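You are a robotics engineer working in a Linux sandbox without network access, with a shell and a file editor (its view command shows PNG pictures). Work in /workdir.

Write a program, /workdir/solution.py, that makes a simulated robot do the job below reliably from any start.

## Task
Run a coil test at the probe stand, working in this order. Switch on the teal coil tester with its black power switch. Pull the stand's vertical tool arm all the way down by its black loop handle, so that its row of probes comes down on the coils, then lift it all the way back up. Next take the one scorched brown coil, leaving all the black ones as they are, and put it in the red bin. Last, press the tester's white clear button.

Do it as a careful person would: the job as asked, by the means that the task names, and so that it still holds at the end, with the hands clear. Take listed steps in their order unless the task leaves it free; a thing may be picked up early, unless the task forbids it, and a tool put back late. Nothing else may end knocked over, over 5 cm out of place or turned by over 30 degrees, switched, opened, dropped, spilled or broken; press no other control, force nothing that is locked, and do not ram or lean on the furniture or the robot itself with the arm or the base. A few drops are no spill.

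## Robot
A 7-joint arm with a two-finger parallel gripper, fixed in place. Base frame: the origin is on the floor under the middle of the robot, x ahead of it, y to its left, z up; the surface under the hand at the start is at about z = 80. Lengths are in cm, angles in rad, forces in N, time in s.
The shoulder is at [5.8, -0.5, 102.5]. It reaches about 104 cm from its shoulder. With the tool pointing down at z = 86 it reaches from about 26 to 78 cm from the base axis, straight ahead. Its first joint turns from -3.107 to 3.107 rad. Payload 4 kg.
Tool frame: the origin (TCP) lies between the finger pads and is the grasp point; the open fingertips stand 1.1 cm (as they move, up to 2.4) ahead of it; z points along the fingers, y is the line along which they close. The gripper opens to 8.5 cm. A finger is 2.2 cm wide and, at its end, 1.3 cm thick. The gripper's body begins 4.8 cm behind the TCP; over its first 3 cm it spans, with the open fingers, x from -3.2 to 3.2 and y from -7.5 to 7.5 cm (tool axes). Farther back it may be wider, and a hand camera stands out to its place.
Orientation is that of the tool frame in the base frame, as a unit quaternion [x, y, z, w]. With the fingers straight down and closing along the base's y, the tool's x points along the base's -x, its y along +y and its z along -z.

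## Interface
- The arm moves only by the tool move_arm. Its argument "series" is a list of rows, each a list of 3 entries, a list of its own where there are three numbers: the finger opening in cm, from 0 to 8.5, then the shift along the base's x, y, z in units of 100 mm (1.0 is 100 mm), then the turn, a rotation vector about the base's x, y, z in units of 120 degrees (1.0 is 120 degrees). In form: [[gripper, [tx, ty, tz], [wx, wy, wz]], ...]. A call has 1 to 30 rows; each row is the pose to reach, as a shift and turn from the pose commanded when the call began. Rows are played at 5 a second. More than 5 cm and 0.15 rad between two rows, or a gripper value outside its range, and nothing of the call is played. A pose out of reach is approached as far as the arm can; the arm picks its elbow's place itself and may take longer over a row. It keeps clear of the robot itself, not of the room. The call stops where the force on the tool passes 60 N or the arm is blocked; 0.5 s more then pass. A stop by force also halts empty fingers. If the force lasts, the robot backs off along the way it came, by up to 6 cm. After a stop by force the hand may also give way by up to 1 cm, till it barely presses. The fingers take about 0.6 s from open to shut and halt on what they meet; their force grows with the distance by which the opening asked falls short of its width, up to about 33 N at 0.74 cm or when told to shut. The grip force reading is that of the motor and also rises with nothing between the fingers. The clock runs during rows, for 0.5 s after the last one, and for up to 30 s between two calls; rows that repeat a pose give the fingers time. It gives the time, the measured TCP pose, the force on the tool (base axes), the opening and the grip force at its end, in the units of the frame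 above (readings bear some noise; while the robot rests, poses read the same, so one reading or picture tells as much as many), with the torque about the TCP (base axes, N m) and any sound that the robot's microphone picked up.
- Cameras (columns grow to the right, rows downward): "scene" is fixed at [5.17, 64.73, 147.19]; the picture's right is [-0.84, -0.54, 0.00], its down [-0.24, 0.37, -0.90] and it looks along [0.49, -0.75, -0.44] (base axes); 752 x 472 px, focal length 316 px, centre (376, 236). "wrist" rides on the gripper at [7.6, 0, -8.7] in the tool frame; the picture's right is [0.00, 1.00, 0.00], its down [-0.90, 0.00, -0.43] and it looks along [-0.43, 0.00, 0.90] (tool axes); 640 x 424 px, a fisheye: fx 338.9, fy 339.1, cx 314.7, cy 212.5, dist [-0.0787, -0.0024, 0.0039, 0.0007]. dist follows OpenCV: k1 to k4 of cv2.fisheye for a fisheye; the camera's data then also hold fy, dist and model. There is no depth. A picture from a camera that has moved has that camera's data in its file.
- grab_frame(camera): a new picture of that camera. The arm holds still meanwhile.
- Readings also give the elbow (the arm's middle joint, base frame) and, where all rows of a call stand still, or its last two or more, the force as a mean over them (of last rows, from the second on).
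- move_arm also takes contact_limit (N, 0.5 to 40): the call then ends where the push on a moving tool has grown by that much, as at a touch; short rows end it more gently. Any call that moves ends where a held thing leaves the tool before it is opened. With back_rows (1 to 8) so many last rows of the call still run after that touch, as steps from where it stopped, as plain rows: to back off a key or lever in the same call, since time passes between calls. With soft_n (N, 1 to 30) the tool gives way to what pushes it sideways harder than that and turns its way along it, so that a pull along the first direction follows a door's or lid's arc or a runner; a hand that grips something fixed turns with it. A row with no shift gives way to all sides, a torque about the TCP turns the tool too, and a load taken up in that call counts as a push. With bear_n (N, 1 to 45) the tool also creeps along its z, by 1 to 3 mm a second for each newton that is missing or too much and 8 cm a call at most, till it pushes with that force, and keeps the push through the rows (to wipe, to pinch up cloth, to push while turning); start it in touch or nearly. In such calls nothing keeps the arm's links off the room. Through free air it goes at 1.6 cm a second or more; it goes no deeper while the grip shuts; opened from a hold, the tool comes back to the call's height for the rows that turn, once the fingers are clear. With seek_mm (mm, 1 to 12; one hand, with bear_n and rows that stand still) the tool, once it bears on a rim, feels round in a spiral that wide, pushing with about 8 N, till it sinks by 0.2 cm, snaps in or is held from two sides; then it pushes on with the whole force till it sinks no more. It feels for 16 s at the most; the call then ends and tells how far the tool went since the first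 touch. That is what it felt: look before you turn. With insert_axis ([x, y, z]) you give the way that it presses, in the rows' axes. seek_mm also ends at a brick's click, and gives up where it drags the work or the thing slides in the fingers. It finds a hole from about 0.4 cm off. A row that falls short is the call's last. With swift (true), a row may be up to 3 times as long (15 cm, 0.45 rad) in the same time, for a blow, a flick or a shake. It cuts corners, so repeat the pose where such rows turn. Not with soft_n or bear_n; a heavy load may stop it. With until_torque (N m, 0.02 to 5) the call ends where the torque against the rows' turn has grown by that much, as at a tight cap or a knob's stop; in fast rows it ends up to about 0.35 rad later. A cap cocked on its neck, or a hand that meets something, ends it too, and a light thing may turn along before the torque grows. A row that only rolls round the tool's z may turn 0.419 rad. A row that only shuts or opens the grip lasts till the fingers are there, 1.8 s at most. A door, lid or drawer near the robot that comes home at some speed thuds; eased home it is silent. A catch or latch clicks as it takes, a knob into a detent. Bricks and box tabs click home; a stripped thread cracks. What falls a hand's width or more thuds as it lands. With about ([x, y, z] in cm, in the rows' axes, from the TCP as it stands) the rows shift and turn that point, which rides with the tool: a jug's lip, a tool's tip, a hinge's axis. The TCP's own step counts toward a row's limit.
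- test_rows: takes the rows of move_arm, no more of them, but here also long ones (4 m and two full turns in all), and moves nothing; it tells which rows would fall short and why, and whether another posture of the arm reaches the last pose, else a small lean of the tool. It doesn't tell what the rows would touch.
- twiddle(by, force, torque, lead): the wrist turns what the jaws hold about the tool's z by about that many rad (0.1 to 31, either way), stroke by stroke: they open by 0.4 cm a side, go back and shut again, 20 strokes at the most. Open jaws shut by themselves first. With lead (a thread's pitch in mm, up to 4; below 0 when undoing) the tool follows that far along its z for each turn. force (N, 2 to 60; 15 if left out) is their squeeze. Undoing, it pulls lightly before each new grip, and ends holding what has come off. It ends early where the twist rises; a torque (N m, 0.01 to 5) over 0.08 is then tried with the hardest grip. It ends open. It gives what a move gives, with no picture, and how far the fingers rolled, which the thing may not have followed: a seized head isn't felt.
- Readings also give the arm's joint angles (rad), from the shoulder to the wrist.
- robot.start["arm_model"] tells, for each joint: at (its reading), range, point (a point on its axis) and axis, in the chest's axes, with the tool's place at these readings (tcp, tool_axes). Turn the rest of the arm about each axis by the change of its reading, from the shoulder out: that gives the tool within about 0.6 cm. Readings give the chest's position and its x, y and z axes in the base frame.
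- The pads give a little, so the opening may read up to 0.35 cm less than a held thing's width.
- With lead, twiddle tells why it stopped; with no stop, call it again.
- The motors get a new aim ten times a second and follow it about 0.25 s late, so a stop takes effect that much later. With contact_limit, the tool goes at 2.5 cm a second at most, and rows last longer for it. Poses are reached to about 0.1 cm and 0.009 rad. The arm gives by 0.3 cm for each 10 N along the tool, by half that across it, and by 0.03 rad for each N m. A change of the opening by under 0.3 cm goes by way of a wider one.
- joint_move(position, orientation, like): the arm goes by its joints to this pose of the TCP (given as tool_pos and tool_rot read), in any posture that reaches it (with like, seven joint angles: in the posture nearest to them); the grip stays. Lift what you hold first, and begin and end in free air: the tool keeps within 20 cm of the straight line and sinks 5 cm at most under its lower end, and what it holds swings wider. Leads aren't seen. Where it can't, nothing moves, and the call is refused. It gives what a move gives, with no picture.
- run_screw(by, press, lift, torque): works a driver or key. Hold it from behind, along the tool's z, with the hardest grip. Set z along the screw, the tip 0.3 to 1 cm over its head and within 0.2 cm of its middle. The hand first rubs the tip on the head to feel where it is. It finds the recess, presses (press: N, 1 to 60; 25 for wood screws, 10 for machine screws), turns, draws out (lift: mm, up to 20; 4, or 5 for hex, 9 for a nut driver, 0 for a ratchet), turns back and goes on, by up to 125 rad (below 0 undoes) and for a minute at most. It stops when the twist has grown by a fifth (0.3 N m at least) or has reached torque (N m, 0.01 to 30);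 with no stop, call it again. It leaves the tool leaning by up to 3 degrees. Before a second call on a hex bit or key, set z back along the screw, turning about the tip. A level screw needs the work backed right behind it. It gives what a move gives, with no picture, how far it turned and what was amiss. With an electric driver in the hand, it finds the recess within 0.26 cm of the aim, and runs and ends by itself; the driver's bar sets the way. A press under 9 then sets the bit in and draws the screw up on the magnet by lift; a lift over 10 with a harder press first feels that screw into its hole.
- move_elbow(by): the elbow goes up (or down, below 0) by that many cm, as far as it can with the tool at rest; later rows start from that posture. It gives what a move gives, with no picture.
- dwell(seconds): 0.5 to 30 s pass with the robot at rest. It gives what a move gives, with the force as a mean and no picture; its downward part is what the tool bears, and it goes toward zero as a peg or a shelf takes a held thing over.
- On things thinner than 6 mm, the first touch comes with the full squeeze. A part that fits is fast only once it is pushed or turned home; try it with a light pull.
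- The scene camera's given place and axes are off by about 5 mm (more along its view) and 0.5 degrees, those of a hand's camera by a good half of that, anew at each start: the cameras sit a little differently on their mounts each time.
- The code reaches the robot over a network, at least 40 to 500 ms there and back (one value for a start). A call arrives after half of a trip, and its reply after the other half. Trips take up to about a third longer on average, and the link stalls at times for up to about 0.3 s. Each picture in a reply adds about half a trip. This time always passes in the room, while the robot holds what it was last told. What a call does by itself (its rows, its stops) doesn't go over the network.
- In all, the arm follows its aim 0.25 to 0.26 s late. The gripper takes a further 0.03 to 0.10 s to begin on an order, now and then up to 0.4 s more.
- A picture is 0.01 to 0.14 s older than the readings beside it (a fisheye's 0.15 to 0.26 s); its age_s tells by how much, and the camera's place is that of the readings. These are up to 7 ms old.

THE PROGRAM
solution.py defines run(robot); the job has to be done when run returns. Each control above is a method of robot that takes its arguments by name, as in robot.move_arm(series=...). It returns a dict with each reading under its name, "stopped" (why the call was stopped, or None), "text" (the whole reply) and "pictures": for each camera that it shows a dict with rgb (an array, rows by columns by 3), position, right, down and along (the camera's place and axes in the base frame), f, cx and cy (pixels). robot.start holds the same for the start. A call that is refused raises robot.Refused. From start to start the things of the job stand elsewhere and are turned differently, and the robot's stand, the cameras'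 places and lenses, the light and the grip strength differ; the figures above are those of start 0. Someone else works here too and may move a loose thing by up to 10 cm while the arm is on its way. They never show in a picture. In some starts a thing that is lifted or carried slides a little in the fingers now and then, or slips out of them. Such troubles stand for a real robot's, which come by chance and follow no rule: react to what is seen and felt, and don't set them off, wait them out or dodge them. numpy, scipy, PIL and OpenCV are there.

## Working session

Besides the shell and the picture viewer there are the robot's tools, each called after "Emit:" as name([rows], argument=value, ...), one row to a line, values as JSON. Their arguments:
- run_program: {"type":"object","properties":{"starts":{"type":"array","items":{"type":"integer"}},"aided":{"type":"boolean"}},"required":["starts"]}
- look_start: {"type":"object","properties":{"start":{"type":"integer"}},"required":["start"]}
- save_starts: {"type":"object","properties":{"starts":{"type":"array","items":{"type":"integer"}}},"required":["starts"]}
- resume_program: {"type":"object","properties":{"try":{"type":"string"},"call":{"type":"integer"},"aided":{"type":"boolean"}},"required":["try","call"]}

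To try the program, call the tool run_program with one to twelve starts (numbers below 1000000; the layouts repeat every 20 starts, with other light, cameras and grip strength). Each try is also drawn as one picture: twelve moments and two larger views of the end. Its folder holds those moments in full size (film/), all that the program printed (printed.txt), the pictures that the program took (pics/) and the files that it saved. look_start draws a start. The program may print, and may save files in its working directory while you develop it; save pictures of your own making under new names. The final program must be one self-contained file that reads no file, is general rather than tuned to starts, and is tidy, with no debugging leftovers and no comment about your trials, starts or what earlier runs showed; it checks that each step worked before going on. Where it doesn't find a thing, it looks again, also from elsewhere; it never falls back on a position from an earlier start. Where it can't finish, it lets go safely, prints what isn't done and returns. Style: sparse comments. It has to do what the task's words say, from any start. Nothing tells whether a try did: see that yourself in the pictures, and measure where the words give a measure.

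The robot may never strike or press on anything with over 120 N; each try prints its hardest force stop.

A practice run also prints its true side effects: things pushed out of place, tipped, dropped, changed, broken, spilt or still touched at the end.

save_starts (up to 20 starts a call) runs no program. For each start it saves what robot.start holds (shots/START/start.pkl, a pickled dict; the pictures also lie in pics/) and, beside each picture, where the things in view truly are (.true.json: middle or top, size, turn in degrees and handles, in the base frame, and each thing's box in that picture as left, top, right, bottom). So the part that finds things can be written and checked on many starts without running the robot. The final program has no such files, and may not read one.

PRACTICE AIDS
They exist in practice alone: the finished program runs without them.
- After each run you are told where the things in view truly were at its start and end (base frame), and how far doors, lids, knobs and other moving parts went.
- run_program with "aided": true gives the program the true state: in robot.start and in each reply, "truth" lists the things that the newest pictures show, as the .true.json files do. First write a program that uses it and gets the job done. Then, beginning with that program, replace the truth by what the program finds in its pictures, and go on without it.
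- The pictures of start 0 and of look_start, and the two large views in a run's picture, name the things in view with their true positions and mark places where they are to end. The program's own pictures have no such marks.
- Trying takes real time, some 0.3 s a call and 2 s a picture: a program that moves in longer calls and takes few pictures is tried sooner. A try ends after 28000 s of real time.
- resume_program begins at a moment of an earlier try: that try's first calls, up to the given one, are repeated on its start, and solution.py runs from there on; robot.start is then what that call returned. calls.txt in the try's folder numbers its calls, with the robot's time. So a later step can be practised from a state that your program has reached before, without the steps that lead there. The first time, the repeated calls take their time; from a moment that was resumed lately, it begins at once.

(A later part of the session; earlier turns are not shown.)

```bash
cd /workdir && cp dev/main.py solution.py && cmp dev/main.py solution.py && cmp dev/main.py dev/main_v7.py; wc -l solution.py && python -m py_compile solution.py && sed -n 1,420p solution.py
```

```text
1076 solution.py
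"""Coil test: tester on, probe arm down and up, scorched coil into the red bin, clear button.

Lengths are in cm and angles in degrees. Frames of things have x pointing away from
the operator, y to the left and z up.
"""
from contextlib import suppress
from itertools import chain, product

import cv2
import numpy as np
from scipy.optimize import least_squares, minimize
from scipy.spatial.transform import Rotation as Rot

BENCH_Z = 80.0
UP = np.array([0.0, 0.0, 1.0])
DOWNWARD = np.diag([-1.0, 1.0, -1.0])
TIP = 2.4  # shut fingertips ahead of the TCP
EMPTY = 0.12  # a smaller opening has nothing in it, not even one of a coil's posts
FREE_AIR = (42.0, 47.0)  # out from the shoulder and up from the bench
PLAIN_POSTURE = (10, 0, 58, 0, 98)  # joints two to six with the hand there

# The tester, measured from the point of its top panel midway between the two controls.
PANEL_HEIGHT = 6.5
KNOB = np.array([0.0, 4.5, 3.3])
BUTTON = np.array([0.0, -4.5, 1.1])
DISPLAY = np.array([5.3, 0.0, 2.9])
LABELS = np.array([(-3.0, 4.5, 1.2, 5.0), (-2.6, -4.5, 1.2, 4.4), (0.0, 1.7, 1.15, 1.4), (2.8, 4.5, 1.15, 1.4)])

# The probe stand: where to begin looking for it beside the tester, and its handle.
STAND_FROM_TESTER = np.array([0.0, -30.0, -PANEL_HEIGHT])
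HANDLE_HEIGHT = 36.0
HANDLE_RADIUS, HANDLE_HALF_WIDTH, HANDLE_BEND = 0.8, 5.5, 1.3
STROKE = 11.4

# Trays and stand, measured from the bench under the handle; boxes are pairs of corners.
TRAY_FRONT, TRAY_HEIGHT = -5.0, 12.0
STAND_BOXES = [((TRAY_FRONT, -52, 0), (25, 15.5, TRAY_HEIGHT)), ((7.5, -52, 0), (25, 14, 17.6)),
               ((-0.8, -6.3, 35.2), (10, 6.3, 36.8)), ((5.5, -16, 26.5), (25, 16, 90))]
TESTER_BOXES = [((-7, -9, -7), (10, 9, 3.3)), ((5, -9, 0), (10, 9, 5.5))]
BIN_RIM, BIN_FOOT, BIN_HEIGHT = (7.0, 5.0), (6.6, 4.6), 5.0
BIN_WALLS = [((x, -5, 0), (x, 5, 5)) for x in (-7, 7)] + [((-7, y, 0), (7, y, 5)) for y in (-5, 5)]
BIN_BLOCK = [((-7, -5, -5), (7, 5, 5))]

# A coil lying flat, measured from its ring with x towards its foot; y is to one side or the other.
LYING_HEIGHT = 0.9
FOOT, FOOT_HALF_SIZE = np.array([4.55, 2.0, 0.0]), np.array([0.6, 2.25, 0.0])
# Where it can be gripped: place, the axis along the pads, width.
LYING_HOLDS = [((0, 0, 0), 0, 0.8), ((4.55, 2.0, 0), 0, 4.5), ((3.1, 2.25, 0), 1, 4.15)]

# The hand as spheres in the tool frame: x, y, z, radius. The first four part with the fingers.
HAND = np.array([(0, 1.4, 0.9, 0.9), (0, -1.4, 0.9, 0.9), (0, 2.4, -2, 1.5), (0, -2.4, -2, 1.5),
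                 (0, 4.6, -6.5, 2.2), (0, -4.6, -6.5, 2.2), (7.8, 0, -10, 2.8), (0, 0, -8, 3.8),
                 (0, 0, -11, 5), (0, 0, -15, 4.6), (0, 0, -19, 5), (0, 0, -25, 5), (0, 0, -31, 6.5)])


class NotDone(Exception):
    """A step could not be finished."""


class Slipped(Exception):
    """What the fingers held has left them."""


# ---------------------------------------------------------------- geometry

def unit(v):
    return v / (np.linalg.norm(v, axis=-1, keepdims=True) + 1e-12)


def wrap(angle):
    return (angle + 180) % 360 - 180


def bearing(v):
    return float(np.degrees(np.arctan2(v[1], v[0])))


def heading(angle):
    return np.array([np.cos(np.radians(angle)), np.sin(np.radians(angle)), 0.0])


def rot_z(angle):
    return Rot.from_euler("z", angle, degrees=True).as_matrix()


def grid(half_x, half_y, step):
    xs, ys = (step * np.arange(-round(h / step), round(h / step) + 1) for h in (half_x, half_y))
    return np.stack(np.meshgrid(xs, ys, [0.0], indexing="ij"), -1)[:, :, 0]


def attitude(lean, towards, spin):
    """Tool attitude: spun about the vertical from fingers-down, then leant towards a bearing."""
    return np.append(lean * heading(towards)[:2], spin)


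def tool_axes(att):
    return Rot.from_rotvec([att[1], -att[0], 0], degrees=True).as_matrix() @ rot_z(att[2]) @ DOWNWARD


def attitude_of(axes, near_spin):
    att = attitude(np.degrees(np.arccos(np.clip(-axes[2, 2], -1, 1))), bearing(axes[:, 2]), 0.0)
    x = tool_axes(att).T @ axes[:, 0]
    att[2] = near_spin + wrap(-bearing(x) - near_spin)
    return att


def box_distance(points, box):
    """Distances from a box, negative within it."""
    beyond = np.maximum(box[0] - points, points - box[1])
    return np.linalg.norm(np.maximum(beyond, 0), axis=-1) + np.minimum(beyond.max(-1), 0)


def tip_length(opening):
    """How far the fingertips stand ahead of the TCP; they draw back as they open."""
    return TIP - 1.3 * (opening / 8.5) ** 2.8


class Frame:
    def __init__(self, origin, yaw):
        self.origin, self.yaw, self.axes = np.array(origin, float), float(yaw), rot_z(yaw)

    def out(self, local):
        return self.origin + np.asarray(local, float) @ self.axes.T

    def into(self, point):
        return (np.asarray(point, float) - self.origin) @ self.axes


class View:
    """A picture with its camera; mount is a shift and turn of the camera in its own axes."""

    def __init__(self, picture, mount=np.zeros(6)):
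        self.rgb = np.asarray(picture["rgb"])[..., :3].astype(np.float32)
        self.focal = np.array([picture["f"], picture.get("fy", picture["f"])], float)
        self.centre = np.array([picture["cx"], picture["cy"]], float)
        self.dist = picture["dist"] if picture.get("model") == "fisheye" else None
        self.given_position = np.array(picture["position"], float)
        self.given_axes = np.array([picture[k] for k in ("right", "down", "along")], float)
        self.set_mount(mount)

    def set_mount(self, mount):
        self.position = self.given_position + mount[:3] @ self.given_axes
        self.axes = Rot.from_rotvec(mount[3:], degrees=True).as_matrix() @ self.given_axes

    def bend(self, angle):
        return 1 + sum(k * angle ** (2 * i + 2) for i, k in enumerate(self.dist))

    def project(self, points):
        q = (np.asarray(points, float) - self.position) @ self.axes.T
        r = np.hypot(q[..., 0], q[..., 1]) + 1e-9
        angle = np.minimum(np.arctan2(r, q[..., 2]), 1.5)
        reach = np.tan(angle) if self.dist is None else angle * self.bend(angle)
        return self.centre + self.focal * q[..., :2] * (reach / r)[..., None]

    def rays(self, pixels):
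        xy = (np.asarray(pixels, float) - self.centre) / self.focal
        r = np.linalg.norm(xy, axis=-1) + 1e-9
        angle = np.arctan(r)
        if self.dist is not None:
            for _ in range(12):
                angle = r / self.bend(angle)
        return np.concatenate([xy * (np.sin(angle) / r)[..., None], np.cos(angle)[..., None]], -1) @ self.axes

    def on_level(self, pixels, z):
        d = self.rays(pixels)
        return self.position + d * ((z - self.position[2]) / np.minimum(d[..., 2], -1e-3))[..., None]

    def sample(self, points, image=None):
        """The picture (or a map made from it) at a two-dimensional array of points."""
        uv = self.project(points).astype(np.float32)
        return cv2.remap(self.rgb if image is None else image, uv[..., 0], uv[..., 1], cv2.INTER_LINEAR)

    def shade(self, blur=0.7):
        return cv2.GaussianBlur(np.log(self.rgb.mean(-1) + 10), (0, 0), blur)

    def hues(self):
        """Log ratios of red to green and of green to blue, and red itself."""
        red, green, blue = np.moveaxis(cv2.GaussianBlur(self.rgb, (0, 0), 0.8) + 3, -1, 0)
        return np.log(red / green), np.log(green / blue), red


# ---------------------------------------------------------------- seeing the tester

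def panel_pattern(points):
    x, y = points[..., 0], points[..., 1]
    shade = np.zeros(x.shape, np.float32)
    for cx, cy, sx, sy in LABELS:
        shade[(abs(x - cx) < sx / 2) & (abs(y - cy) < sy / 2)] = 0.7
    shade[np.hypot(x - BUTTON[0], y - BUTTON[1]) < 1.4] = 1.0
    shade[np.hypot(x - KNOB[0], y - KNOB[1]) < 1.6] = -0.8
    return shade


def match_panel(view, places, yaws, span, step):
    """Best correlation with the tester's top panel within span of the places: (score, frame)."""
    planes = np.concatenate([grid(9 + span, 9 + span, step) + p for p in places])
    shade = cv2.GaussianBlur(view.sample(planes, view.shade()), (0, 0), 0.7) - 4
    patch = grid(9, 9, step)
    half = len(patch) // 2
    best = (0.0, None)
    for yaw in yaws:
        local = patch @ rot_z(yaw)
        inside = ((abs(local[..., 0]) < 4.4) & (abs(local[..., 1]) < 8.0)).astype(np.float32)
        pattern = cv2.GaussianBlur(panel_pattern(local), (0, 0), 1.0)
        pattern = (pattern - pattern[inside > 0].mean()) * inside
        fit, total, squares = (cv2.matchTemplate(a, b, cv2.TM_CCORR)
                               for a, b in ((shade, pattern), (shade, inside), (shade ** 2, inside)))
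        spread = np.maximum(squares - total ** 2 / inside.sum(), 0.005 * inside.sum())
        score = fit / np.sqrt(spread) / np.linalg.norm(pattern)
        i, j = np.unravel_index(score.argmax(), score.shape)
        if score[i, j] > best[0]:
            best = (float(score[i, j]), Frame(planes[i + half, j + half], yaw))
    return best


def find_tester(view):
    plane = grid(115, 115, 1.0) + (BENCH_Z + PANEL_HEIGHT) * UP
    red, green, blue = np.moveaxis(view.sample(plane) + 4, -1, 0)
    teal = np.clip(np.log(np.minimum(green, blue) / red), 0, 0.6) * (blue < 1.35 * green) * (green > 25)
    share = cv2.blur(teal, (11, 11))
    places = []
    for _ in range(5):
        i, j = np.unravel_index(share.argmax(), share.shape)
        places.append(plane[i, j])
        cv2.circle(share, (int(j), int(i)), 14, 0, -1)
    return match_panel(view, places, range(-180, 180, 5), 14, 0.4)


def read_labels(view, frame):
    """Pixels of the middles of those labels that are wholly in sight, by label number."""
    plane = grid(6.5, 10, 0.05)
    red = cv2.GaussianBlur(view.sample(frame.out(plane))[..., 0], (0, 0), 1.0)
    found = {}
    for n, (cx, cy, sx, sy) in enumerate(LABELS):
        edge = np.maximum(abs(plane[..., 0] - cx) - sx / 2, abs(plane[..., 1] - cy) - sy / 2)
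        paper, paint = np.percentile(red[edge < 0], 80), np.median(red[(edge > 0.2) & (edge < 0.5)])
        count, ids = cv2.connectedComponents(((red > 0.6 * paint + 0.4 * paper) & (edge < 0.7)).astype(np.uint8))
        own = [k for k in range(1, count) if (edge[ids == k] < 0.1).mean() > 0.5]
        spots = plane[np.isin(ids, own)][:, :2].astype(np.float32)
        if paper < 1.3 * paint or len(spots) < 50:
            continue
        m = cv2.moments(cv2.convexHull(spots))
        if abs(np.ptp(spots, axis=0) - (sx, sy)).max() < 0.35 and m["m00"] > 0.8 * sx * sy:
            found[n] = view.project(frame.out([m["m10"] / m["m00"], m["m01"] / m["m00"], 0]))
    return found


def fit_tester(sightings, frame):
    """Tester frame and hand camera mount from labels in several views, and the misfit in pixels."""
    def misfit(x):
        guess = Frame(frame.origin + x[6:9], frame.yaw + x[9])
        errors = []
        for view, labels in sightings:
            view.set_mount(x[:6])
            errors += [view.project(guess.out([*LABELS[n, :2], 0])) - pixel for n, pixel in labels.items()]
        return np.concatenate([np.ravel(errors) / 0.3, x[:3] / 0.25, x[3:6] / 0.4, x[6:] / 10])

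    fit = least_squares(misfit, np.zeros(10), loss="soft_l1")
    error = 0.3 * np.median(abs(misfit(fit.x)[:-10]))
    return Frame(frame.origin + fit.x[6:9], frame.yaw + fit.x[9]), fit.x[:6], error


def knob_turn(view, tester):
    """How far the power switch's white pointer stands clockwise from off, or None."""
    turns = np.arange(-20, 112, 2.0)
    along = np.array([heading(-t) for t in turns])[:, None]
    line = KNOB + along * np.linspace(0.7, 1.4, 8)[:, None]
    side = 0.33 * np.cross(UP, along)
    shade = view.shade()
    mark, left, right = (view.sample(tester.out(line + s * side), shade).mean(1) for s in (0, 1, -1))
    contrast = mark - np.maximum(left, right)
    return float(turns[contrast.argmax()]) if contrast.max() > 0.2 else None


def display_face(view, tester):
    face = grid(1.5, 6.3, 0.1)[..., ::-1] + DISPLAY
    return view.sample(tester.out(face))[..., 1]


def display_lit(face):
    return np.percentile(face, 92) > 110 and np.percentile(face, 25) < 70


def display_changed(before, after):
    first, second = (cv2.GaussianBlur(f / (np.percentile(f, 95) + 1), (0, 0), 1.0) for f in (before, after))
    return display_lit(after) and cv2.blur(abs(first - second), (9, 13)).max() > 0.12


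# ---------------------------------------------------------------- seeing the handle

def handle_outline(view, frame):
    """The loop handle's outline in a view: points in the tube's middle and the ways out from them."""
    straight = HANDLE_HALF_WIDTH - HANDLE_BEND
    half = [(0, y, 0) for y in np.arange(0.2, straight, 0.4)]
    half += [(HANDLE_BEND * (1 - x), straight + HANDLE_BEND * y, 0) for x, y, _ in map(heading, range(0, 91, 18))]
    half += [(x, HANDLE_HALF_WIDTH, 0) for x in np.arange(HANDLE_BEND + 0.4, 6.5, 0.4)]
    local = np.vstack([half, np.array(half) * [1, -1, 1]])
    offsets = frame.out(local) - view.position
    sight = unit(offsets)
    first = unit(np.cross(sight, UP))
    turns = np.linspace(0, 2 * np.pi, 24, endpoint=False)[:, None, None]
    outward = np.cos(turns) * first + np.sin(turns) * np.cross(sight, first)
    rim = unit(offsets + HANDLE_RADIUS * outward)
    gaps = np.linalg.norm(np.cross(rim[:, :, None], offsets), axis=-1).min(-1)
    turn, point = np.nonzero((gaps > 0.985 * HANDLE_RADIUS) & (local[:, 0] < 4.5))
    keep = np.argsort(point, kind="stable")[np.linspace(0, len(point) - 1, 70).astype(int)]
    return local[point[keep]], outward[turn[keep], point[keep]]


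def not_black(view, blur):
    """A map that is low on black things, and high on light and on teal ones."""
    red, green, _ = np.moveaxis(cv2.GaussianBlur(view.rgb, (0, 0), blur) + 10, -1, 0)
    teal = np.log(green / red)
    return np.log(np.maximum(red, green)) + 2 * np.clip(teal - np.median(teal[green > 25]), 0, 0.3)


def find_handle(views, guess, span):
    """The handle's frame within span (x, y, z) of a guess, and its worst contrast in the views."""
    def contrast(origins, yaw):
        scores = []
        for view, image, (points, outward) in zip(views, images, outlines):
            line = origins[:, None] + points @ rot_z(yaw).T
            inside, outside = (view.sample(line + (HANDLE_RADIUS + d) * outward, image) for d in (-margin, margin))
            scores.append(np.tanh((outside - inside) / 0.5).mean(1))
        return np.array(scores)

    offsets = np.stack(np.meshgrid(*(np.arange(-s, s + 0.1, 0.5) for s in span)), -1).reshape(-1, 3)
    origins = guess.out(offsets)
    margin, images, outlines = 0.45, [not_black(v, 1.5) for v in views], [handle_outline(v, guess) for v in views]
    scores = np.concatenate([contrast(origins[k:k + 8000], guess.yaw).sum(0) for k in range(0, len(origins), 8000)])
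    x = np.append(origins[scores.argmax()], guess.yaw)
    for margin, blur in ((0.35, 2.0), (0.2, 1.2)):
        images, outlines = [not_black(v, blur) for v in views], [handle_outline(v, Frame(x[:3], x[3])) for v in views]
        simplex = x + np.vstack([np.zeros(4), np.diag([0.4, 0.3, 0.3, 1.5])])
        x = minimize(lambda p: 0.01 * (p[3] - guess.yaw) ** 2 - contrast(p[None, :3], p[3]).sum(), x,
                     method="Nelder-Mead", options={"initial_simplex": simplex, "xatol": 0.01, "fatol": 1e-4}).x
    return Frame(x[:3], x[3]), float(contrast(x[None, :3], x[3]).min())


# ---------------------------------------------------------------- seeing the coil and the bin

class Blob:
    """A brown patch: the ray through its middle, its size as angles and the way it would lie."""

    def __init__(self, view, pixels):
        self.view = view
        hull = cv2.convexHull(pixels.astype(np.float32))
        m = cv2.moments(hull)
        self.pixel = np.array([m["m10"], m["m01"]]) / m["m00"]
        self.ray = view.rays(self.pixel)
        rays = view.rays(pixels)
        directions = np.linalg.svd(rays - rays.mean(0), full_matrices=False)[2]
        self.level_direction = unit(np.cross(np.cross(self.ray, directions[0]), UP))
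        self.length, self.width = np.ptp(rays @ directions[:2].T, axis=0) + 1 / view.focal[0]

    def fits(self, point):
        """Whether the coil's ring would look like this at that point."""
        distance = (point - self.view.position) @ self.ray
        return 1.2 < self.length * distance < 3.9 and 0.35 < self.width * distance < 2.4


def brown_blobs(view):
    """Hues count from the picture's middle hue, which takes out the colour cast."""
    *hues, red = view.hues()
    warm, yellow = (hue - np.median(hue[red > 30]) for hue in hues)
    mask = (warm > 0.32) & (warm < 1.07) & (yellow > 0.12) & (yellow > 0.5 * warm - 0.12) & (red > 25)
    mask = cv2.morphologyEx(mask.astype(np.uint8), cv2.MORPH_OPEN, np.ones((3, 3), np.uint8))
    count, ids, stats, _ = cv2.connectedComponentsWithStats(mask)
    return [Blob(view, np.argwhere(ids == k)[:, ::-1]) for k in range(1, count)
            if 15 <= stats[k, cv2.CC_STAT_AREA] <= 4000 and np.median(warm[ids == k]) > 0.39]


class Ring:
    """The scorched coil's winding, where the rays of its blobs in several views cross."""

    def __init__(self, blobs):
        self.blobs = blobs
        normals = [np.eye(3) - np.outer(b.ray, b.ray) for b in blobs]
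        weights = np.ones(len(blobs))
        for _ in range(2):
            self.point = np.linalg.solve(sum(w * n for w, n in zip(weights, normals)) + 1e-9 * np.eye(3),
                                         sum(w * n @ b.view.position for w, n, b in zip(weights, normals, blobs)))
            offsets = [self.point - b.view.position for b in blobs]
            weights = [400 / (offset @ offset + 1) for offset in offsets]
        self.miss = max(np.linalg.norm(n @ offset) for n, offset in zip(normals, offsets))
        self.direction = np.linalg.svd([b.level_direction for b in blobs])[2][0]
        self.width = max(b.width * np.linalg.norm(offset) for b, offset in zip(blobs, offsets))

    def seen_again(self, view):
        """The ring with one more view taken in, or None if it isn't there."""
        rings = [Ring(self.blobs + [b]) for b in brown_blobs(view) if b.fits(self.point)]
        return min((r for r in rings if r.miss < 0.7 and np.linalg.norm(r.point - self.point) < 2),
                   key=lambda r: r.miss, default=None)


def find_rings(first, second):
    """Places where two views agree on a brown ring."""
    others = brown_blobs(second)
    rings = [Ring([a, b]) for a in brown_blobs(first) for b in others]
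    return [r for r in rings if r.miss < 0.4 and all(b.fits(r.point) for b in r.blobs)]


class Hold:
    """A place to grip a coil that was made out as a whole, so that a closer look has nothing to add."""

    def __init__(self, point, direction, width):
        self.point, self.direction, self.width = point, direction, width

    def seen_again(self, _view):
        return self


def match_lying_coil(views, ring_point):
    """Best match of the dark foot and its three posts beside a ring on the bench: (score, holds)."""
    def contrast(images, higher, lower, scale):
        return np.mean([np.tanh((view.sample(ring.out(feet + higher), image)
                                 - view.sample(ring.out(feet + lower), image)) / scale).mean(1)
                        for view, image in zip(views, images)], 0)

    shades = [view.shade() for view in views]
```

```bash
cd /workdir && sed -n 421,900p dev/main.py
```

```text
    ridges = [cv2.GaussianBlur(abs(s - cv2.GaussianBlur(s, (0, 0), 2.0)), (0, 0), 1.0) for s in shades]
    outward = np.repeat([(1, 0, 0), (-1, 0, 0), (0, 1, 0), (0, -1, 0)], 2, 0)
    edge = (outward + np.tile([[0.45], [-0.45]], (4, 1)) * abs(outward)[:, [1, 0, 2]]) * FOOT_HALF_SIZE
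    posts = np.array(list(product((-1.7, -2.2, -2.7), (-2, 0, 2), [0])))
    shifts = grid(0.6, 0.6, 0.15).reshape(-1, 1, 3)
    best = (0.0, [])
    for yaw, side in product(range(0, 360, 3), (1, -1)):
        ring, mirror = Frame(ring_point, yaw), np.array([1, side, 1])
        feet = FOOT * mirror + shifts - LYING_HEIGHT / 2 * UP
        dark_foot = contrast(shades, edge + 0.4 * outward, edge - 0.25 * outward, 0.2)
        thin_posts = contrast(ridges, posts, posts + [0, side, 0], 0.02)
        scores = (dark_foot + thin_posts) / 2 - 0.03 * np.linalg.norm(shifts[:, 0], axis=1)
        if scores.max() > best[0]:
            shift = shifts[scores.argmax(), 0]
            best = (scores.max(), [Hold(ring.out(place * mirror + shift), ring.axes[:, axis], width)
                                   for place, axis, width in LYING_HOLDS])
    return best


def find_holds(views, spot):
    """The holds on a coil lying flat near a spot of the bench; its ring need show in one view only."""
    places = [(b, view.on_level(b.pixel, spot[2] + LYING_HEIGHT)) for view in views for b in brown_blobs(view)]
    matches = [match_lying_coil(views, p) for b, p in places if b.fits(p) and np.linalg.norm(p - spot) < 15]
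    return max([(0.72, [])] + matches, key=lambda match: match[0])[1]


def bin_pattern(view, frame, step):
    """The bin's silhouette on the level of its rim, with a negative band around it."""
    rays = frame.out([(sx * x, sy * y, z) for (x, y), z in ((BIN_RIM, BIN_HEIGHT), (BIN_FOOT, 0.0))
                      for sx, sy in product((1, -1), repeat=2)]) - view.position
    corners = view.position + rays * rays[0, 2] / rays[:, 2:] - frame.origin
    half = round(22 / step)
    hull = cv2.convexHull(np.round(16 * (corners[:, 1::-1] / step + half)).astype(np.int32))
    inside = cv2.fillConvexPoly(np.zeros((2 * half + 1,) * 2, np.float32), hull, 1.0, shift=4)
    band = cv2.dilate(inside, cv2.getStructuringElement(cv2.MORPH_ELLIPSE, (2 * round(1.5 / step) + 1,) * 2))
    return (2 * inside - band) / inside.sum()


def find_bin(view, bench_z, near=None):
    """Best match of the bin's silhouette with what is red, anywhere or near a place: (score, frame)."""
    def match(place, yaws, span, step):
        plane = grid(22 + span, 22 + span, step) + place
        seen, half = view.sample(plane + BIN_HEIGHT * UP, redness), round(22 / step)
        scores = np.array([cv2.matchTemplate(seen, bin_pattern(view, Frame(place, yaw), step), cv2.TM_CCORR)
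                           for yaw in yaws])
        n, i, j = np.unravel_index(scores.argmax(), scores.shape)
        return float(scores.max()), Frame(plane[i + half, j + half], yaws[n])

    warm, yellow, red = view.hues()
    redness = np.where((warm > 0.35) & (yellow < 0.55 * warm) & (red > 30), 1, -0.3 * (red > 12)).astype(np.float32)
    plane = grid(105, 105, 1.0) + bench_z * UP if near is None else grid(14, 14, 1.0) + near
    share = cv2.blur(np.maximum(view.sample(plane + BIN_HEIGHT * UP, redness), 0), (11, 11))
    found = [(0.0, None)]
    while share.max() > 0.2 and len(found) < 7:
        i, j = np.unravel_index(share.argmax(), share.shape)
        cv2.circle(share, (int(j), int(i)), 14, 0, -1)
        _, frame = match(plane[i, j], np.arange(0, 180, 10), 10, 0.5)
        found.append(match(frame.origin, frame.yaw + np.arange(-10, 11, 2), 2, 0.2))
    return max(found, key=lambda f: f[0])


def bin_holds_coil(view, frame):
    """Whether the coil's grey foot and posts show against the red within the bin's rim."""
    opening = frame.out(grid(BIN_RIM[0] - 1, BIN_RIM[1] - 1, 0.1) + BIN_HEIGHT * UP)
    return (view.sample(opening, view.hues()[0]) < 0.25).mean() > 0.01


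# ---------------------------------------------------------------- the arm

class Arm:
    """Moves to absolute poses, keeping count of the pose last commanded."""

    def __init__(self, robot):
        self.robot = robot
        start = robot.start
        joints = np.array(start["arm_model"]["point"], float)
        self.shoulder = joints[1] + start["chest position"]
        self.stretch = np.linalg.norm(joints[3] - joints[1]) + np.linalg.norm(joints[5] - joints[3])
        self.hand_length = np.linalg.norm(start["arm_model"]["tcp"] - joints[5])
        self.grip, self.carrying = 8.5, False
        self.start_from(start)
        camera = start["pictures"]["wrist"]
        self.camera_place = (np.array(camera["position"]) - self.at) @ self.axes
        self.camera_along = np.array(camera["along"]) @ self.axes
        self.mount = np.zeros(6)

    def read(self, reply):
        self.at = np.array(reply["tool_pos"], float)
        self.axes = Rot.from_quat(reply["tool_rot"]).as_matrix()
        self.force = np.array(reply.get("mean force", reply["contact_force"]), float)
        self.width = reply["grip_width"]

    def start_from(self, reply):
        self.read(reply)
        self.pos = self.at.copy()
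        self.att = attitude_of(self.axes, self.azimuth(self.at) + 180 + np.degrees(reply["joint angles"][6]))

    def azimuth(self, point):
        return bearing(point - self.shoulder)

    def reach_left(self, pos, axes):
        """How far the wrist is from being stretched out or folded up."""
        distance = np.linalg.norm(pos - self.hand_length * axes[:, 2] - self.shoulder)
        return min(distance - 25, self.stretch - distance)

    def reaches(self, pos, att):
        return self.reach_left(pos, tool_axes(att)) > 2

    def leant(self, pos, att):
        """The attitude with the least added outward lean in which the arm reaches pos with ease."""
        options = (att + attitude(lean, self.azimuth(pos), 0) for lean in range(50))
        return next((option for option in options if self.reaches(pos, option)), att)

    def upright(self, pos, spin, least=0):
        return self.leant(pos, attitude(least, self.azimuth(pos), spin))

    def move(self, pos=None, att=None, grip=None, step=4.0, turn=7.5, hold=0, **limits):
        """A straight move; returns why it stopped early, or None."""
        goal = np.concatenate([self.pos if pos is None else pos, self.att if att is None else att])
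        here = np.concatenate([self.pos, self.att])
        self.grip = self.grip if grip is None else float(np.clip(grip, 0, 8.5))
        change = goal - here
        angle = np.linalg.norm(change[3:5]) + abs(change[5])
        count = max(1, int(np.ceil(max(np.linalg.norm(change[:3]) / step, angle / turn))))
        way = [here + change * k / count for k in range(1, count + 1)] + [goal] * hold
        size = int(np.clip(150 * count / (angle + 1), 1, 30))
        for k in range(0, len(way), size):
            axes = tool_axes(self.att)
            rows = [[self.grip, ((pose[:3] - self.pos) / 10).tolist(),
                     (Rot.from_matrix(tool_axes(pose[3:]) @ axes.T).as_rotvec(degrees=True) / 120).tolist()]
                    for pose in way[k:k + size]]
            reply = self.robot.move_arm(series=rows, **limits)
            self.read(reply)
            self.pos, self.att = np.split(way[k:k + size][-1].copy(), 2)
            if reply["stopped"]:
                self.take_as_commanded()
            if self.carrying and self.width < EMPTY:
                self.carrying = False
                raise Slipped()
            if reply["stopped"]:
                return reply["stopped"]
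        return None

    def take_as_commanded(self):
        self.pos, self.att = self.at.copy(), attitude_of(self.axes, self.att[2])

    def off_by(self, pos, att):
        return np.linalg.norm(self.at - pos), np.degrees(Rot.from_matrix(tool_axes(att) @ self.axes.T).magnitude())

    def travel(self, pos=None, att=None, **options):
        """A move through free air that has to arrive."""
        pos = self.pos if pos is None else pos
        att = self.att if att is None else att
        for _ in range(3):
            why = self.move(pos, att, **options)
            shift, turn = self.off_by(pos, att)
            if shift < 0.5 and turn < 1.5:
                return
            if why and np.linalg.norm(self.force) > 12:
                break
            self.move(hold=1)
            self.take_as_commanded()
        if shift > 2 or turn > 6:
            raise NotDone(f"the arm did not get to {np.round(pos, 1)} ({why})")

    def swing(self, pos, att):
        """A move by the joints, for free air only, into a posture far from their limits."""
        azimuth = self.azimuth(pos)
        like = np.radians([azimuth, *PLAIN_POSTURE, att[2] - azimuth - 180])
        with suppress(self.robot.Refused):
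            self.start_from(self.robot.joint_move(position=pos.tolist(), like=like.tolist(),
                                                  orientation=Rot.from_matrix(tool_axes(att)).as_quat().tolist()))
        self.travel(pos, att)

    def set_grip(self, grip):
        self.move(grip=grip, hold=3)

    def look(self, camera="wrist"):
        reply = self.robot.grab_frame(camera=camera)
        return View(reply["pictures"][camera], self.mount if camera == "wrist" else np.zeros(6))

    def look_from(self, pos, att=None, grip=None):
        self.travel(pos, att, grip=grip, hold=2)
        return self.look()

    def facing(self, target, axes, distance, rise=0.0):
        """Where the TCP must be for the hand camera to face a target; rise keeps it above the fingers."""
        return target - axes @ (self.camera_place + distance * unit(self.camera_along + [0, 0, rise]))


# ---------------------------------------------------------------- the job

class Job:
    def __init__(self, robot):
        self.arm = Arm(robot)
        self.first_views = [View(robot.start["pictures"][name]) for name in ("wrist", "scene")]
        self.tester = self.stand = self.bin = None
        self.bench_z = BENCH_Z
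        self.missed_grasps = 0

    def high_pose(self, azimuth):
        pos = np.append(self.arm.shoulder[:2], BENCH_Z + FREE_AIR[1]) + FREE_AIR[0] * heading(azimuth)
        return pos, attitude(15, azimuth, azimuth + 25)

    def go_high(self, azimuth):
        """Rise into the free air and swing round to a bearing there, which also untwists the arm."""
        arm = self.arm
        here = arm.azimuth(arm.pos)
        if arm.pos[2] < BENCH_Z + FREE_AIR[1] - 3:
            self.route(*self.high_pose(here))
        for on_the_way in np.linspace(here, azimuth, 2 + int(abs(azimuth - here) / 60))[1:]:
            arm.swing(*self.high_pose(on_the_way))

    def survey(self):
        """Views of the bench from high up, the nearest bearings first."""
        for azimuth in sorted(range(-105, 36, 35), key=lambda a: abs(a - self.arm.azimuth(self.arm.pos))):
            with suppress(NotDone):
                self.go_high(azimuth)
            yield self.arm.look()

    # ---- power switch

    def tester_guesses(self):
        """Clear sightings at once, doubtful ones only after the whole bench has been looked at."""
        doubtful = []
        for view in chain(self.first_views, self.survey()):
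            score, frame = find_tester(view)
            if score > 0.74:
                yield frame
            elif score > 0.6:
                doubtful.append((score, frame))
        yield from (frame for _, frame in sorted(doubtful, key=lambda d: -d[0]))

    def measure_tester(self, frame):
        """Look at the tester from several sides, which also shows how the hand camera sits."""
        arm = self.arm
        azimuth = arm.azimuth(frame.origin)
        self.go_high(azimuth)
        sightings = []
        for lean, spin, distance in ((30, 20, 27), (8, 25, 21), (15, 100, 21), (25, 180, 18)):
            att = attitude(lean, azimuth, azimuth + spin)
            while lean < 40 and not arm.reaches(arm.facing(frame.origin, tool_axes(att), distance), att):
                lean += 2
                att = attitude(lean, azimuth, azimuth + spin)
            view = arm.look_from(arm.facing(frame.origin, tool_axes(att), distance), att)
            score, seen = match_panel(view, [frame.origin], frame.yaw + np.arange(-6, 7, 1.5), 4, 0.2)
            if score < 0.45 and not sightings:
                return False
            frame = seen if score > 0.55 else frame
            sightings.append((view, read_labels(view, frame)))
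        if sum(len(labels) >= 2 for _, labels in sightings) < 3:
            return False
        self.tester, arm.mount, error = fit_tester(sightings, frame)
        self.bench_z = self.tester.origin[2] - PANEL_HEIGHT
        self.stand = self.stand or Frame(self.tester.out(STAND_FROM_TESTER), self.tester.yaw)
        return error < 1.0

    def view_tester(self):
        target = self.tester.out(DISPLAY)
        azimuth = self.arm.azimuth(target)
        att = attitude(25, azimuth, azimuth + 25)
        self.go(self.arm.facing(target, tool_axes(att), 30), att, grip=8.5, hold=2)
        return self.arm.look()

    def read_display(self):
        return display_face(self.view_tester(), self.tester)

    def switch_on(self):
        if not any(self.measure_tester(frame) for frame in self.tester_guesses()):
            raise NotDone("the tester was not found")
        arm, tester = self.arm, self.tester
        top = tester.out(KNOB)
        # A slight lean keeps the finger links off the display housing.
        off = arm.upright(top + (TIP + 1.5) * UP, tester.yaw + 180, least=6)
        along = tool_axes(off)[:, 2]
        hold = top - 0.85 * UP - (TIP - 0.85) * along
        for _ in range(3):
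            turned = knob_turn(arm.look_from(hold - 5 * along, off, grip=3.0), tester)
            if turned is None:
                continue
            turned = 0 if abs(turned) < 12 else turned
            arm.travel(att=off - [0, 0, turned], grip=2.4)
            if not arm.move(hold, step=1.0, contact_limit=8):
                arm.set_grip(0)
                if 0.5 < arm.width < 1.6:
                    arm.move(att=off - [0, 0, 93], turn=4, hold=1, until_torque=0.6)
                arm.set_grip(arm.width + 0.7)
            arm.move(hold - 4 * along, step=1.5)
            turned = knob_turn(arm.look(), tester)
            arm.travel(hold - 5 * along + 3 * UP - 6 * tester.axes[:, 0], attitude(20, arm.azimuth(top), arm.att[2]))
            if display_lit(self.read_display()) and (turned is None or turned > 75):
                return
        raise NotDone("the tester's display did not light up")

    # ---- probe arm

    def locate_handle(self, guess, span):
        arm = self.arm
        for aside in (0, -7, 7):
            front = Frame(guess.out([0, aside, 0]), guess.yaw)
            spin = max(guess.yaw, arm.azimuth(guess.origin) + 10)
            views = [arm.look_from(front.out([-16, 2, 2]), attitude(58, guess.yaw, spin), grip=8.5),
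                     arm.look_from(front.out([-14, 0, 5]), attitude(60, guess.yaw, guess.yaw + 90))]
            frame, contrast = find_handle(views, front, span)
            if contrast > 0.45:
                return frame, views
        raise NotDone("the probe arm's handle was not found")

    def holds_handle(self):
        return 1.2 < self.arm.width < 2.4

    def slide(self, direction, push, distance):
        """Take the handle up (+1) or down (-1), easing into its end stop; True if it is there."""
        arm = self.arm
        begin = arm.at[2]
        if distance > 2.5:
            arm.move(arm.pos + direction * (distance - 1.5) * UP, step=0.5, contact_limit=30)
        while self.holds_handle() and abs(arm.at[2] - begin) < distance + 4:
            before = arm.at[2]
            arm.move(arm.pos + direction * 0.5 * UP, step=0.17, hold=2, contact_limit=30)
            resistance = -direction * arm.force[2]
            if resistance > push and abs(arm.at[2] - before) < 0.15 or resistance > 2 * push:
                return self.holds_handle()
        return False

    def work_probe_arm(self):
        arm = self.arm
        handle, views = self.locate_handle(Frame(self.stand.out(HANDLE_HEIGHT * UP), self.stand.yaw), (6, 6, 5))
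        self.stand = Frame(np.append(handle.origin[:2], self.bench_z), handle.yaw)
        top, was_down = handle.origin[2], False
        for _ in range(3):
            att = attitude(60, handle.yaw, handle.yaw + 90)
            along = tool_axes(att)[:, 2]
            close = arm.look_from(handle.origin - 7 * along, att, grip=4.5)
            handle, _ = find_handle(views + [close], handle, (0.5, 0.5, 0.5))
            if not arm.move(handle.origin, step=1.0, contact_limit=8):
                arm.set_grip(0)
            if not was_down and self.holds_handle():
                was_down = self.slide(-1, 16, arm.at[2] - (top - STROKE)) and top - arm.at[2] > STROKE - 1
            if self.holds_handle():
                self.slide(1, 8, top - arm.at[2])
            level = arm.at[2]
            arm.move(np.append(arm.pos[:2], level), step=0.4, hold=1)
            arm.set_grip(4.5)
            arm.move(arm.pos - 9 * along, step=2.0)
            handle, views = self.locate_handle(Frame(np.append(handle.origin[:2], level), handle.yaw), (2, 2, 5))
            if was_down and handle.origin[2] > top - 0.4:
                return
        raise NotDone("the probe arm is not back up" if was_down else "the probe arm did not go all the way down")

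    # ---- moving among the things on the bench

    def clearance(self, pos, axes, width=1.0):
        """The room around the hand, open for a thing of that width; from outside, the bin counts as solid."""
        centres = pos + HAND[:, :3] @ axes.T
        centres[:4] += np.outer(np.sign(HAND[:4, 1]), axes[:, 1]) * width / 2
        gaps = [centres[:, 2] - self.bench_z]
        things = [(self.stand, STAND_BOXES), (self.tester, TESTER_BOXES)]
        if self.bin:
            things.append((self.bin, BIN_WALLS if all(abs(self.bin.into(pos)[:2]) < BIN_FOOT) else BIN_BLOCK))
        gaps += [box_distance(frame.into(centres), box) for frame, boxes in things if frame for box in boxes]
        return (np.min(gaps, 0) - HAND[:, 3]).min()

    def choose(self, spot, places, cost=None, room=1.5, width=1.0):
        """The most upright attitude of low cost with reach and room at all its places: (cost, attitude)."""
        azimuth = self.arm.azimuth(spot)
        best = (np.inf, None)
        for lean, aside, spin in product(range(0, 56, 5), (0, -15, 20, 40, 60), range(20, 201, 10)):
            att = attitude(lean, azimuth + aside, azimuth + spin)
            total = 0.5 * lean + 0.02 * abs(aside) + 0.05 * spin
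            if total < best[0]:
                axes = tool_axes(att)
                total += cost(axes) if cost else 0
            if total < best[0]:
                total += 40 * max(max(room - self.clearance(p, axes, width), 4 - self.arm.reach_left(p, axes), 0)
                                  for p in places(axes))
            if total < best[0]:
                best = (total, att)
        return best

    def in_front(self, pos, att):
        """The nearest pose before the stand where the hand is free to turn."""
        x, y, z = self.stand.into(pos)
        free = self.stand.out([min(x, -15), y, max(z, 22)])
        return free, self.arm.leant(free, att)

    def route(self, pos, att, **options):
        """Travel straight where there is room, else by way of the free space before the stand."""
        arm = self.arm
        way = np.linspace([*arm.pos, *arm.att], [*pos, *att], 15)
        room = [self.clearance(pose[:3], tool_axes(pose[3:])) for pose in way]
        if min(room) < min(4, room[0], room[-1]) - 0.2:
            arm.travel(*self.in_front(arm.pos, arm.att))
            arm.travel(*self.in_front(pos, att))
        arm.travel(pos, att, **options)

    def go(self, pos, att, **options):
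        """Take the route to a pose; an arm that can't follow it is untwisted and tries again."""
        try:
            self.route(pos, att, **options)
        except NotDone:
            self.go_high(self.arm.azimuth(pos))
            self.route(pos, att, **options)

    def look_down_at(self, spot, shifts=(0,)):
        def places(axes):
            return [self.arm.facing(spot, axes, 31, rise=1) + shift * axes[:, 1] for shift in shifts]

        _, att = self.choose(spot, places, room=3)
        views = []
        for pos in places(tool_axes(att)):
            self.go(pos, att, hold=2)
            views.append(self.arm.look())
        return views

    # ---- coil

    def locate_bin(self, views):
        found = (find_bin(view, self.bench_z) for view in chain(views, self.survey()))
        self.bin = next((frame for score, frame in found if score > 0.7), self.bin)
        if self.bin is None:
            raise NotDone("the red bin was not found")

    def bin_stayed(self, view):
        """Whether the bin shows where it was; its place is brought up to date."""
        score, frame = find_bin(view, self.bench_z, near=self.bin.origin)
        if score < 0.4:
            return False
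        before, self.bin = self.bin, frame
        return np.linalg.norm(frame.origin - before.origin) < 1.5

    def view_bin(self):
        for n in range(6):
            view, = self.look_down_at(self.bin.origin)
            if self.bin_stayed(view):
                return view
            if n % 2:
                self.locate_bin([self.arm.look("scene")])
        raise NotDone("the red bin was lost from sight")

    def look_over_tray(self, y):
        att = attitude(50, self.stand.yaw, self.stand.yaw)
        views = []
        for shift in (4.5, -4.5):
            self.go(self.stand.out([-7, np.clip(y, -12, 8) + shift, 27.5]), att, grip=8.5, hold=2)
            views.append(self.arm.look())
        return views

    def hold_in_sight(self, spot, last_place):
        """Look at a spot of the stand's frame from two sides: the best place to grip the coil, or None."""
        if spot[0] > TRAY_FRONT:
            views = self.look_over_tray(spot[1])
        else:
            views = self.look_down_at(self.stand.out([*spot, 0]), (4.5, -4.5))
            holds = find_holds(views, self.stand.out([*spot, 0]))
            if holds:
                return min(holds, key=lambda hold: self.choose_grasp(hold)[0] + 10 * hold.width)
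        rings = [r for r in find_rings(*views)
                 if self.could_rest_at(r.point) and np.linalg.norm((r.point - last_place)[:2]) < 40]
        return max(rings, key=lambda r: sum(b.length * b.width for b in r.blobs), default=None)

    def find_coil(self, last_place):
        """Look for the coil on the tray and on the bench, nearest to where it was last first."""
        x, y, _ = self.stand.into(last_place)
        spots = [(2, -5), (2, 6), (2, -12), (min(x, -11), y), (-14, y - 18), (-14, y + 18), (-28, y)]
        for spot in sorted(spots, key=lambda s: np.hypot(s[0] - x, s[1] - y)):
            hold = self.hold_in_sight(spot, last_place)
            if isinstance(hold, Ring) and np.linalg.norm(self.stand.into(hold.point)[:2] - spot) > 12:
                hold = self.hold_in_sight(self.stand.into(hold.point)[:2], last_place)
            if hold:
                return hold
        raise NotDone("the scorched coil was not found")

    def could_rest_at(self, point):
        x, y, z = self.stand.into(point)
        on_tray = TRAY_FRONT - 2 < x < 22 and abs(y) < 17 and TRAY_HEIGHT - 1 < z < TRAY_HEIGHT + 7
        return on_tray or x < 0 and -3 < z < BIN_HEIGHT + 2

    def deep_in_bin(self, point):
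        return all(abs(self.bin.into(point)) < (*BIN_FOOT, BIN_HEIGHT - 2))
```

```bash
cd /workdir && sed -n 901,1080p solution.py; cmp solution.py dev/main_v7.py && echo same
```

```text
    def in_slot(self, hold):
        x, _, z = self.stand.into(hold.point)
        return x > 4.5 and z > TRAY_HEIGHT + 2.7

    def grasp_point(self, hold, axes):
        along = axes[:, 2]
        if self.in_slot(hold):
            return hold.point + self.stand.axes @ [0.7, 0, 0.25] - TIP * along
        # The fingertips straddle a lying coil with their lowest corners just clear of what it lies on.
        height = self.stand.into(hold.point)[2]
        depth = min(0.85, height - TRAY_HEIGHT * (height > TRAY_HEIGHT - 1) - 0.12)
        corner = 1.1 * abs(axes[2, 0]) + (1.1 + hold.width / 2) * abs(axes[2, 1])
        return hold.point + along * [0.9, 0.9, 0] - tip_length(hold.width) * along + (corner - depth) * UP

    def choose_grasp(self, hold):
        def places(axes):
            return [self.grasp_point(hold, axes) + shift for shift in (0, 3.3 * UP, -8 * axes[:, 2])]

        def misfit(axes):
            return (45 + 20 * hold.width) * abs(axes[:, 1] @ hold.direction) + 120 * abs(axes[2, 1])

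        return self.choose(hold.point, places, misfit, room=0.5, width=hold.width)

    def plan_grasp(self, hold):
        """Attitude, opening, and where in the tool frame an upright coil's middle will be (or None)."""
        if self.in_slot(hold):
            return attitude(50, self.stand.yaw, self.stand.yaw), 2.6, np.array([1.5, 2.0, 4.0])
        _, att = self.choose_grasp(hold)
        return att, 1.9 + hold.width + 1.5 * abs(tool_axes(att)[:, 1] @ hold.direction), None

    def on_bench(self, hold):
        return hold.point[2] < self.bench_z + BIN_HEIGHT

    def grasp_shift(self, hold, axes):
        """Beside a wall the hand keeps to the free side, and a little further after each miss."""
        def room(shift):
            return self.clearance(self.grasp_point(hold, axes) + shift, axes, hold.width)

        side = max((heading(angle) for angle in range(0, 360, 20)), key=room)
        return side * (max(-room(0), 0) + 0.6 * (self.missed_grasps % 3))

    def pick(self, hold):
        """Take the coil; returns the point of the tool frame to bring over the bin's middle."""
        arm = self.arm
        att, opening, middle = self.plan_grasp(hold)
        axes = tool_axes(att)
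        shift = self.grasp_shift(hold, axes) if self.on_bench(hold) else 0

        def aim(ahead):
            return self.grasp_point(hold, axes) + shift + ahead * axes[:, 2]

        self.missed_grasps += 1
        self.go(aim(-8), att, grip=opening, hold=2)
        hold = hold.seen_again(arm.look())
        if hold is None or arm.move(aim(-3.5), step=0.5, hold=2, contact_limit=4):
            raise Slipped()
        hold = hold.seen_again(arm.look())
        if hold is None:
            raise Slipped()
        # For a wide hold the open fingertips feel for the bench, then make way for their own reach.
        stroke = tip_length(hold.width) - tip_length(opening)
        deeper = stroke + 0.5 if hold.width > 4 else 0
        if arm.move(aim(deeper), step=0.5, hold=1, contact_limit=4) or deeper:
            arm.move(arm.pos - max(stroke, 0.15) * axes[:, 2])
        arm.set_grip(0)
        if not EMPTY < arm.width < max(3.4, hold.width + 0.8):
            arm.set_grip(opening)
            raise Slipped()
        self.missed_grasps = 0
        arm.carrying = True
        if self.on_bench(hold):
            arm.move(arm.pos + 1.5 * unit((hold.point - self.bin.origin) * [1, 1, 0]) + 6 * UP, step=0.7)
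        else:
            arm.move(arm.pos + self.stand.axes @ [-0.7, 0, 3.3], step=0.5)
        arm.travel(*self.in_front(arm.pos, arm.att), step=2.5)
        return middle

    def plan_release(self, middle):
        """Attitude and TCP that hold the coil just over the bin's floor."""
        def place(axes):
            return self.bin.origin + 4 * UP - axes @ ([0, 0, TIP - 0.5] if middle is None else middle)

        def crosswise(axes):
            """A coil picked up lying down reaches out from the fingers: it goes in lengthwise."""
            return 90 * abs(axes[:, 1 if self.arm.width < 2.2 else 0] @ self.bin.axes[:, 0])

        _, att = self.choose(self.bin.origin, lambda axes: [place(axes) + z * UP for z in (0, 8)],
                             crosswise if middle is None else None, room=1.0, width=self.arm.width)
        return att, place(tool_axes(att))

    def put_in_bin(self, middle):
        arm = self.arm
        for _ in range(4):
            self.view_bin()
            att, low = self.plan_release(middle)
            self.go(low + 8 * UP, att, hold=2)
            if not self.bin_stayed(arm.look()):
                continue
            arm.move(low, step=1.0, hold=1, contact_limit=5)
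            if self.bin_stayed(arm.look()):
                arm.carrying = False
                arm.set_grip(arm.width + 2)
            arm.travel(low + 8 * UP, step=2.0)
            if not arm.carrying:
                return
        raise NotDone("the red bin did not stay in place")

    def bin_coil(self):
        arm = self.arm
        self.locate_bin(self.first_views)
        place = self.stand.out([7, -4, 0])
        for _ in range(8):
            hold = self.find_coil(place)
            if self.deep_in_bin(hold.point):
                return
            try:
                self.put_in_bin(self.pick(hold))
            except Slipped:
                arm.move(arm.pos - 4 * arm.axes[:, 2], grip=max(arm.grip, 2), step=1.0)
            place = arm.pos + 4 * arm.axes[:, 2]
            if bin_holds_coil(self.view_bin(), self.bin):
                return
        raise NotDone("the scorched coil is not in the bin")

    # ---- clear button

    def press_clear(self):
        arm = self.arm
        self.go_high(arm.azimuth(self.tester.origin))
        for force in (6, 8, 10):
            view = self.view_tester()
            score, seen = match_panel(view, [self.tester.origin], self.tester.yaw + np.arange(-20, 21, 2), 12, 0.25)
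            if score > 0.65 and np.linalg.norm(seen.origin - self.tester.origin) > 1:
                self.measure_tester(seen)
                view = self.view_tester()
            top = self.tester.out(BUTTON)
            att = arm.upright(top + (TIP + 1.5) * UP, arm.azimuth(top) + 25)
            touch = top - TIP * tool_axes(att)[:, 2]
            arm.travel(touch + 5 * UP, attitude(np.linalg.norm(att[:2]) + 5, arm.azimuth(top), att[2]), grip=0)
            arm.travel(touch + UP, att, step=1.5, hold=1)
            arm.move(touch - 0.5 * UP, step=0.2, hold=2, contact_limit=10)
            while arm.force[2] < force and touch[2] - arm.pos[2] < 1.8:
                arm.move(arm.pos - 0.2 * UP, hold=2)
            arm.move(touch + 2 * UP, step=1.0)
            if display_changed(display_face(view, self.tester), self.read_display()):
                return
        raise NotDone("the count on the display did not clear")

    def withdraw(self):
        self.route(*self.high_pose(self.arm.azimuth(self.arm.pos)))

    def let_go(self):
        arm = self.arm
        if arm.carrying:
            arm.carrying = False
            arm.travel(*self.in_front(arm.pos, attitude(20, arm.azimuth(arm.pos), arm.att[2])))
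            arm.move(np.append(arm.pos[:2], self.bench_z + 3), step=1.0, contact_limit=4)
        arm.set_grip(max(arm.grip, arm.width + 1.5))
        arm.move(arm.pos - 8 * arm.axes[:, 2], step=1.0, contact_limit=15)


def run(robot):
    job = Job(robot)
    steps = [("switch on the tester", job.switch_on), ("pull the probe arm down and lift it", job.work_probe_arm),
             ("put the scorched coil in the bin", job.bin_coil), ("press the clear button", job.press_clear),
             ("withdraw the hand", job.withdraw)]
    for n, (_, step) in enumerate(steps):
        try:
            step()
        except (NotDone, robot.Refused) as trouble:
            print(f"Stopped: {trouble}. Not done: {'; '.join(name for name, _ in steps[n:])}.")
            with suppress(NotDone, robot.Refused):
                job.let_go()
            return
    print("The coil test is done.")
same
```

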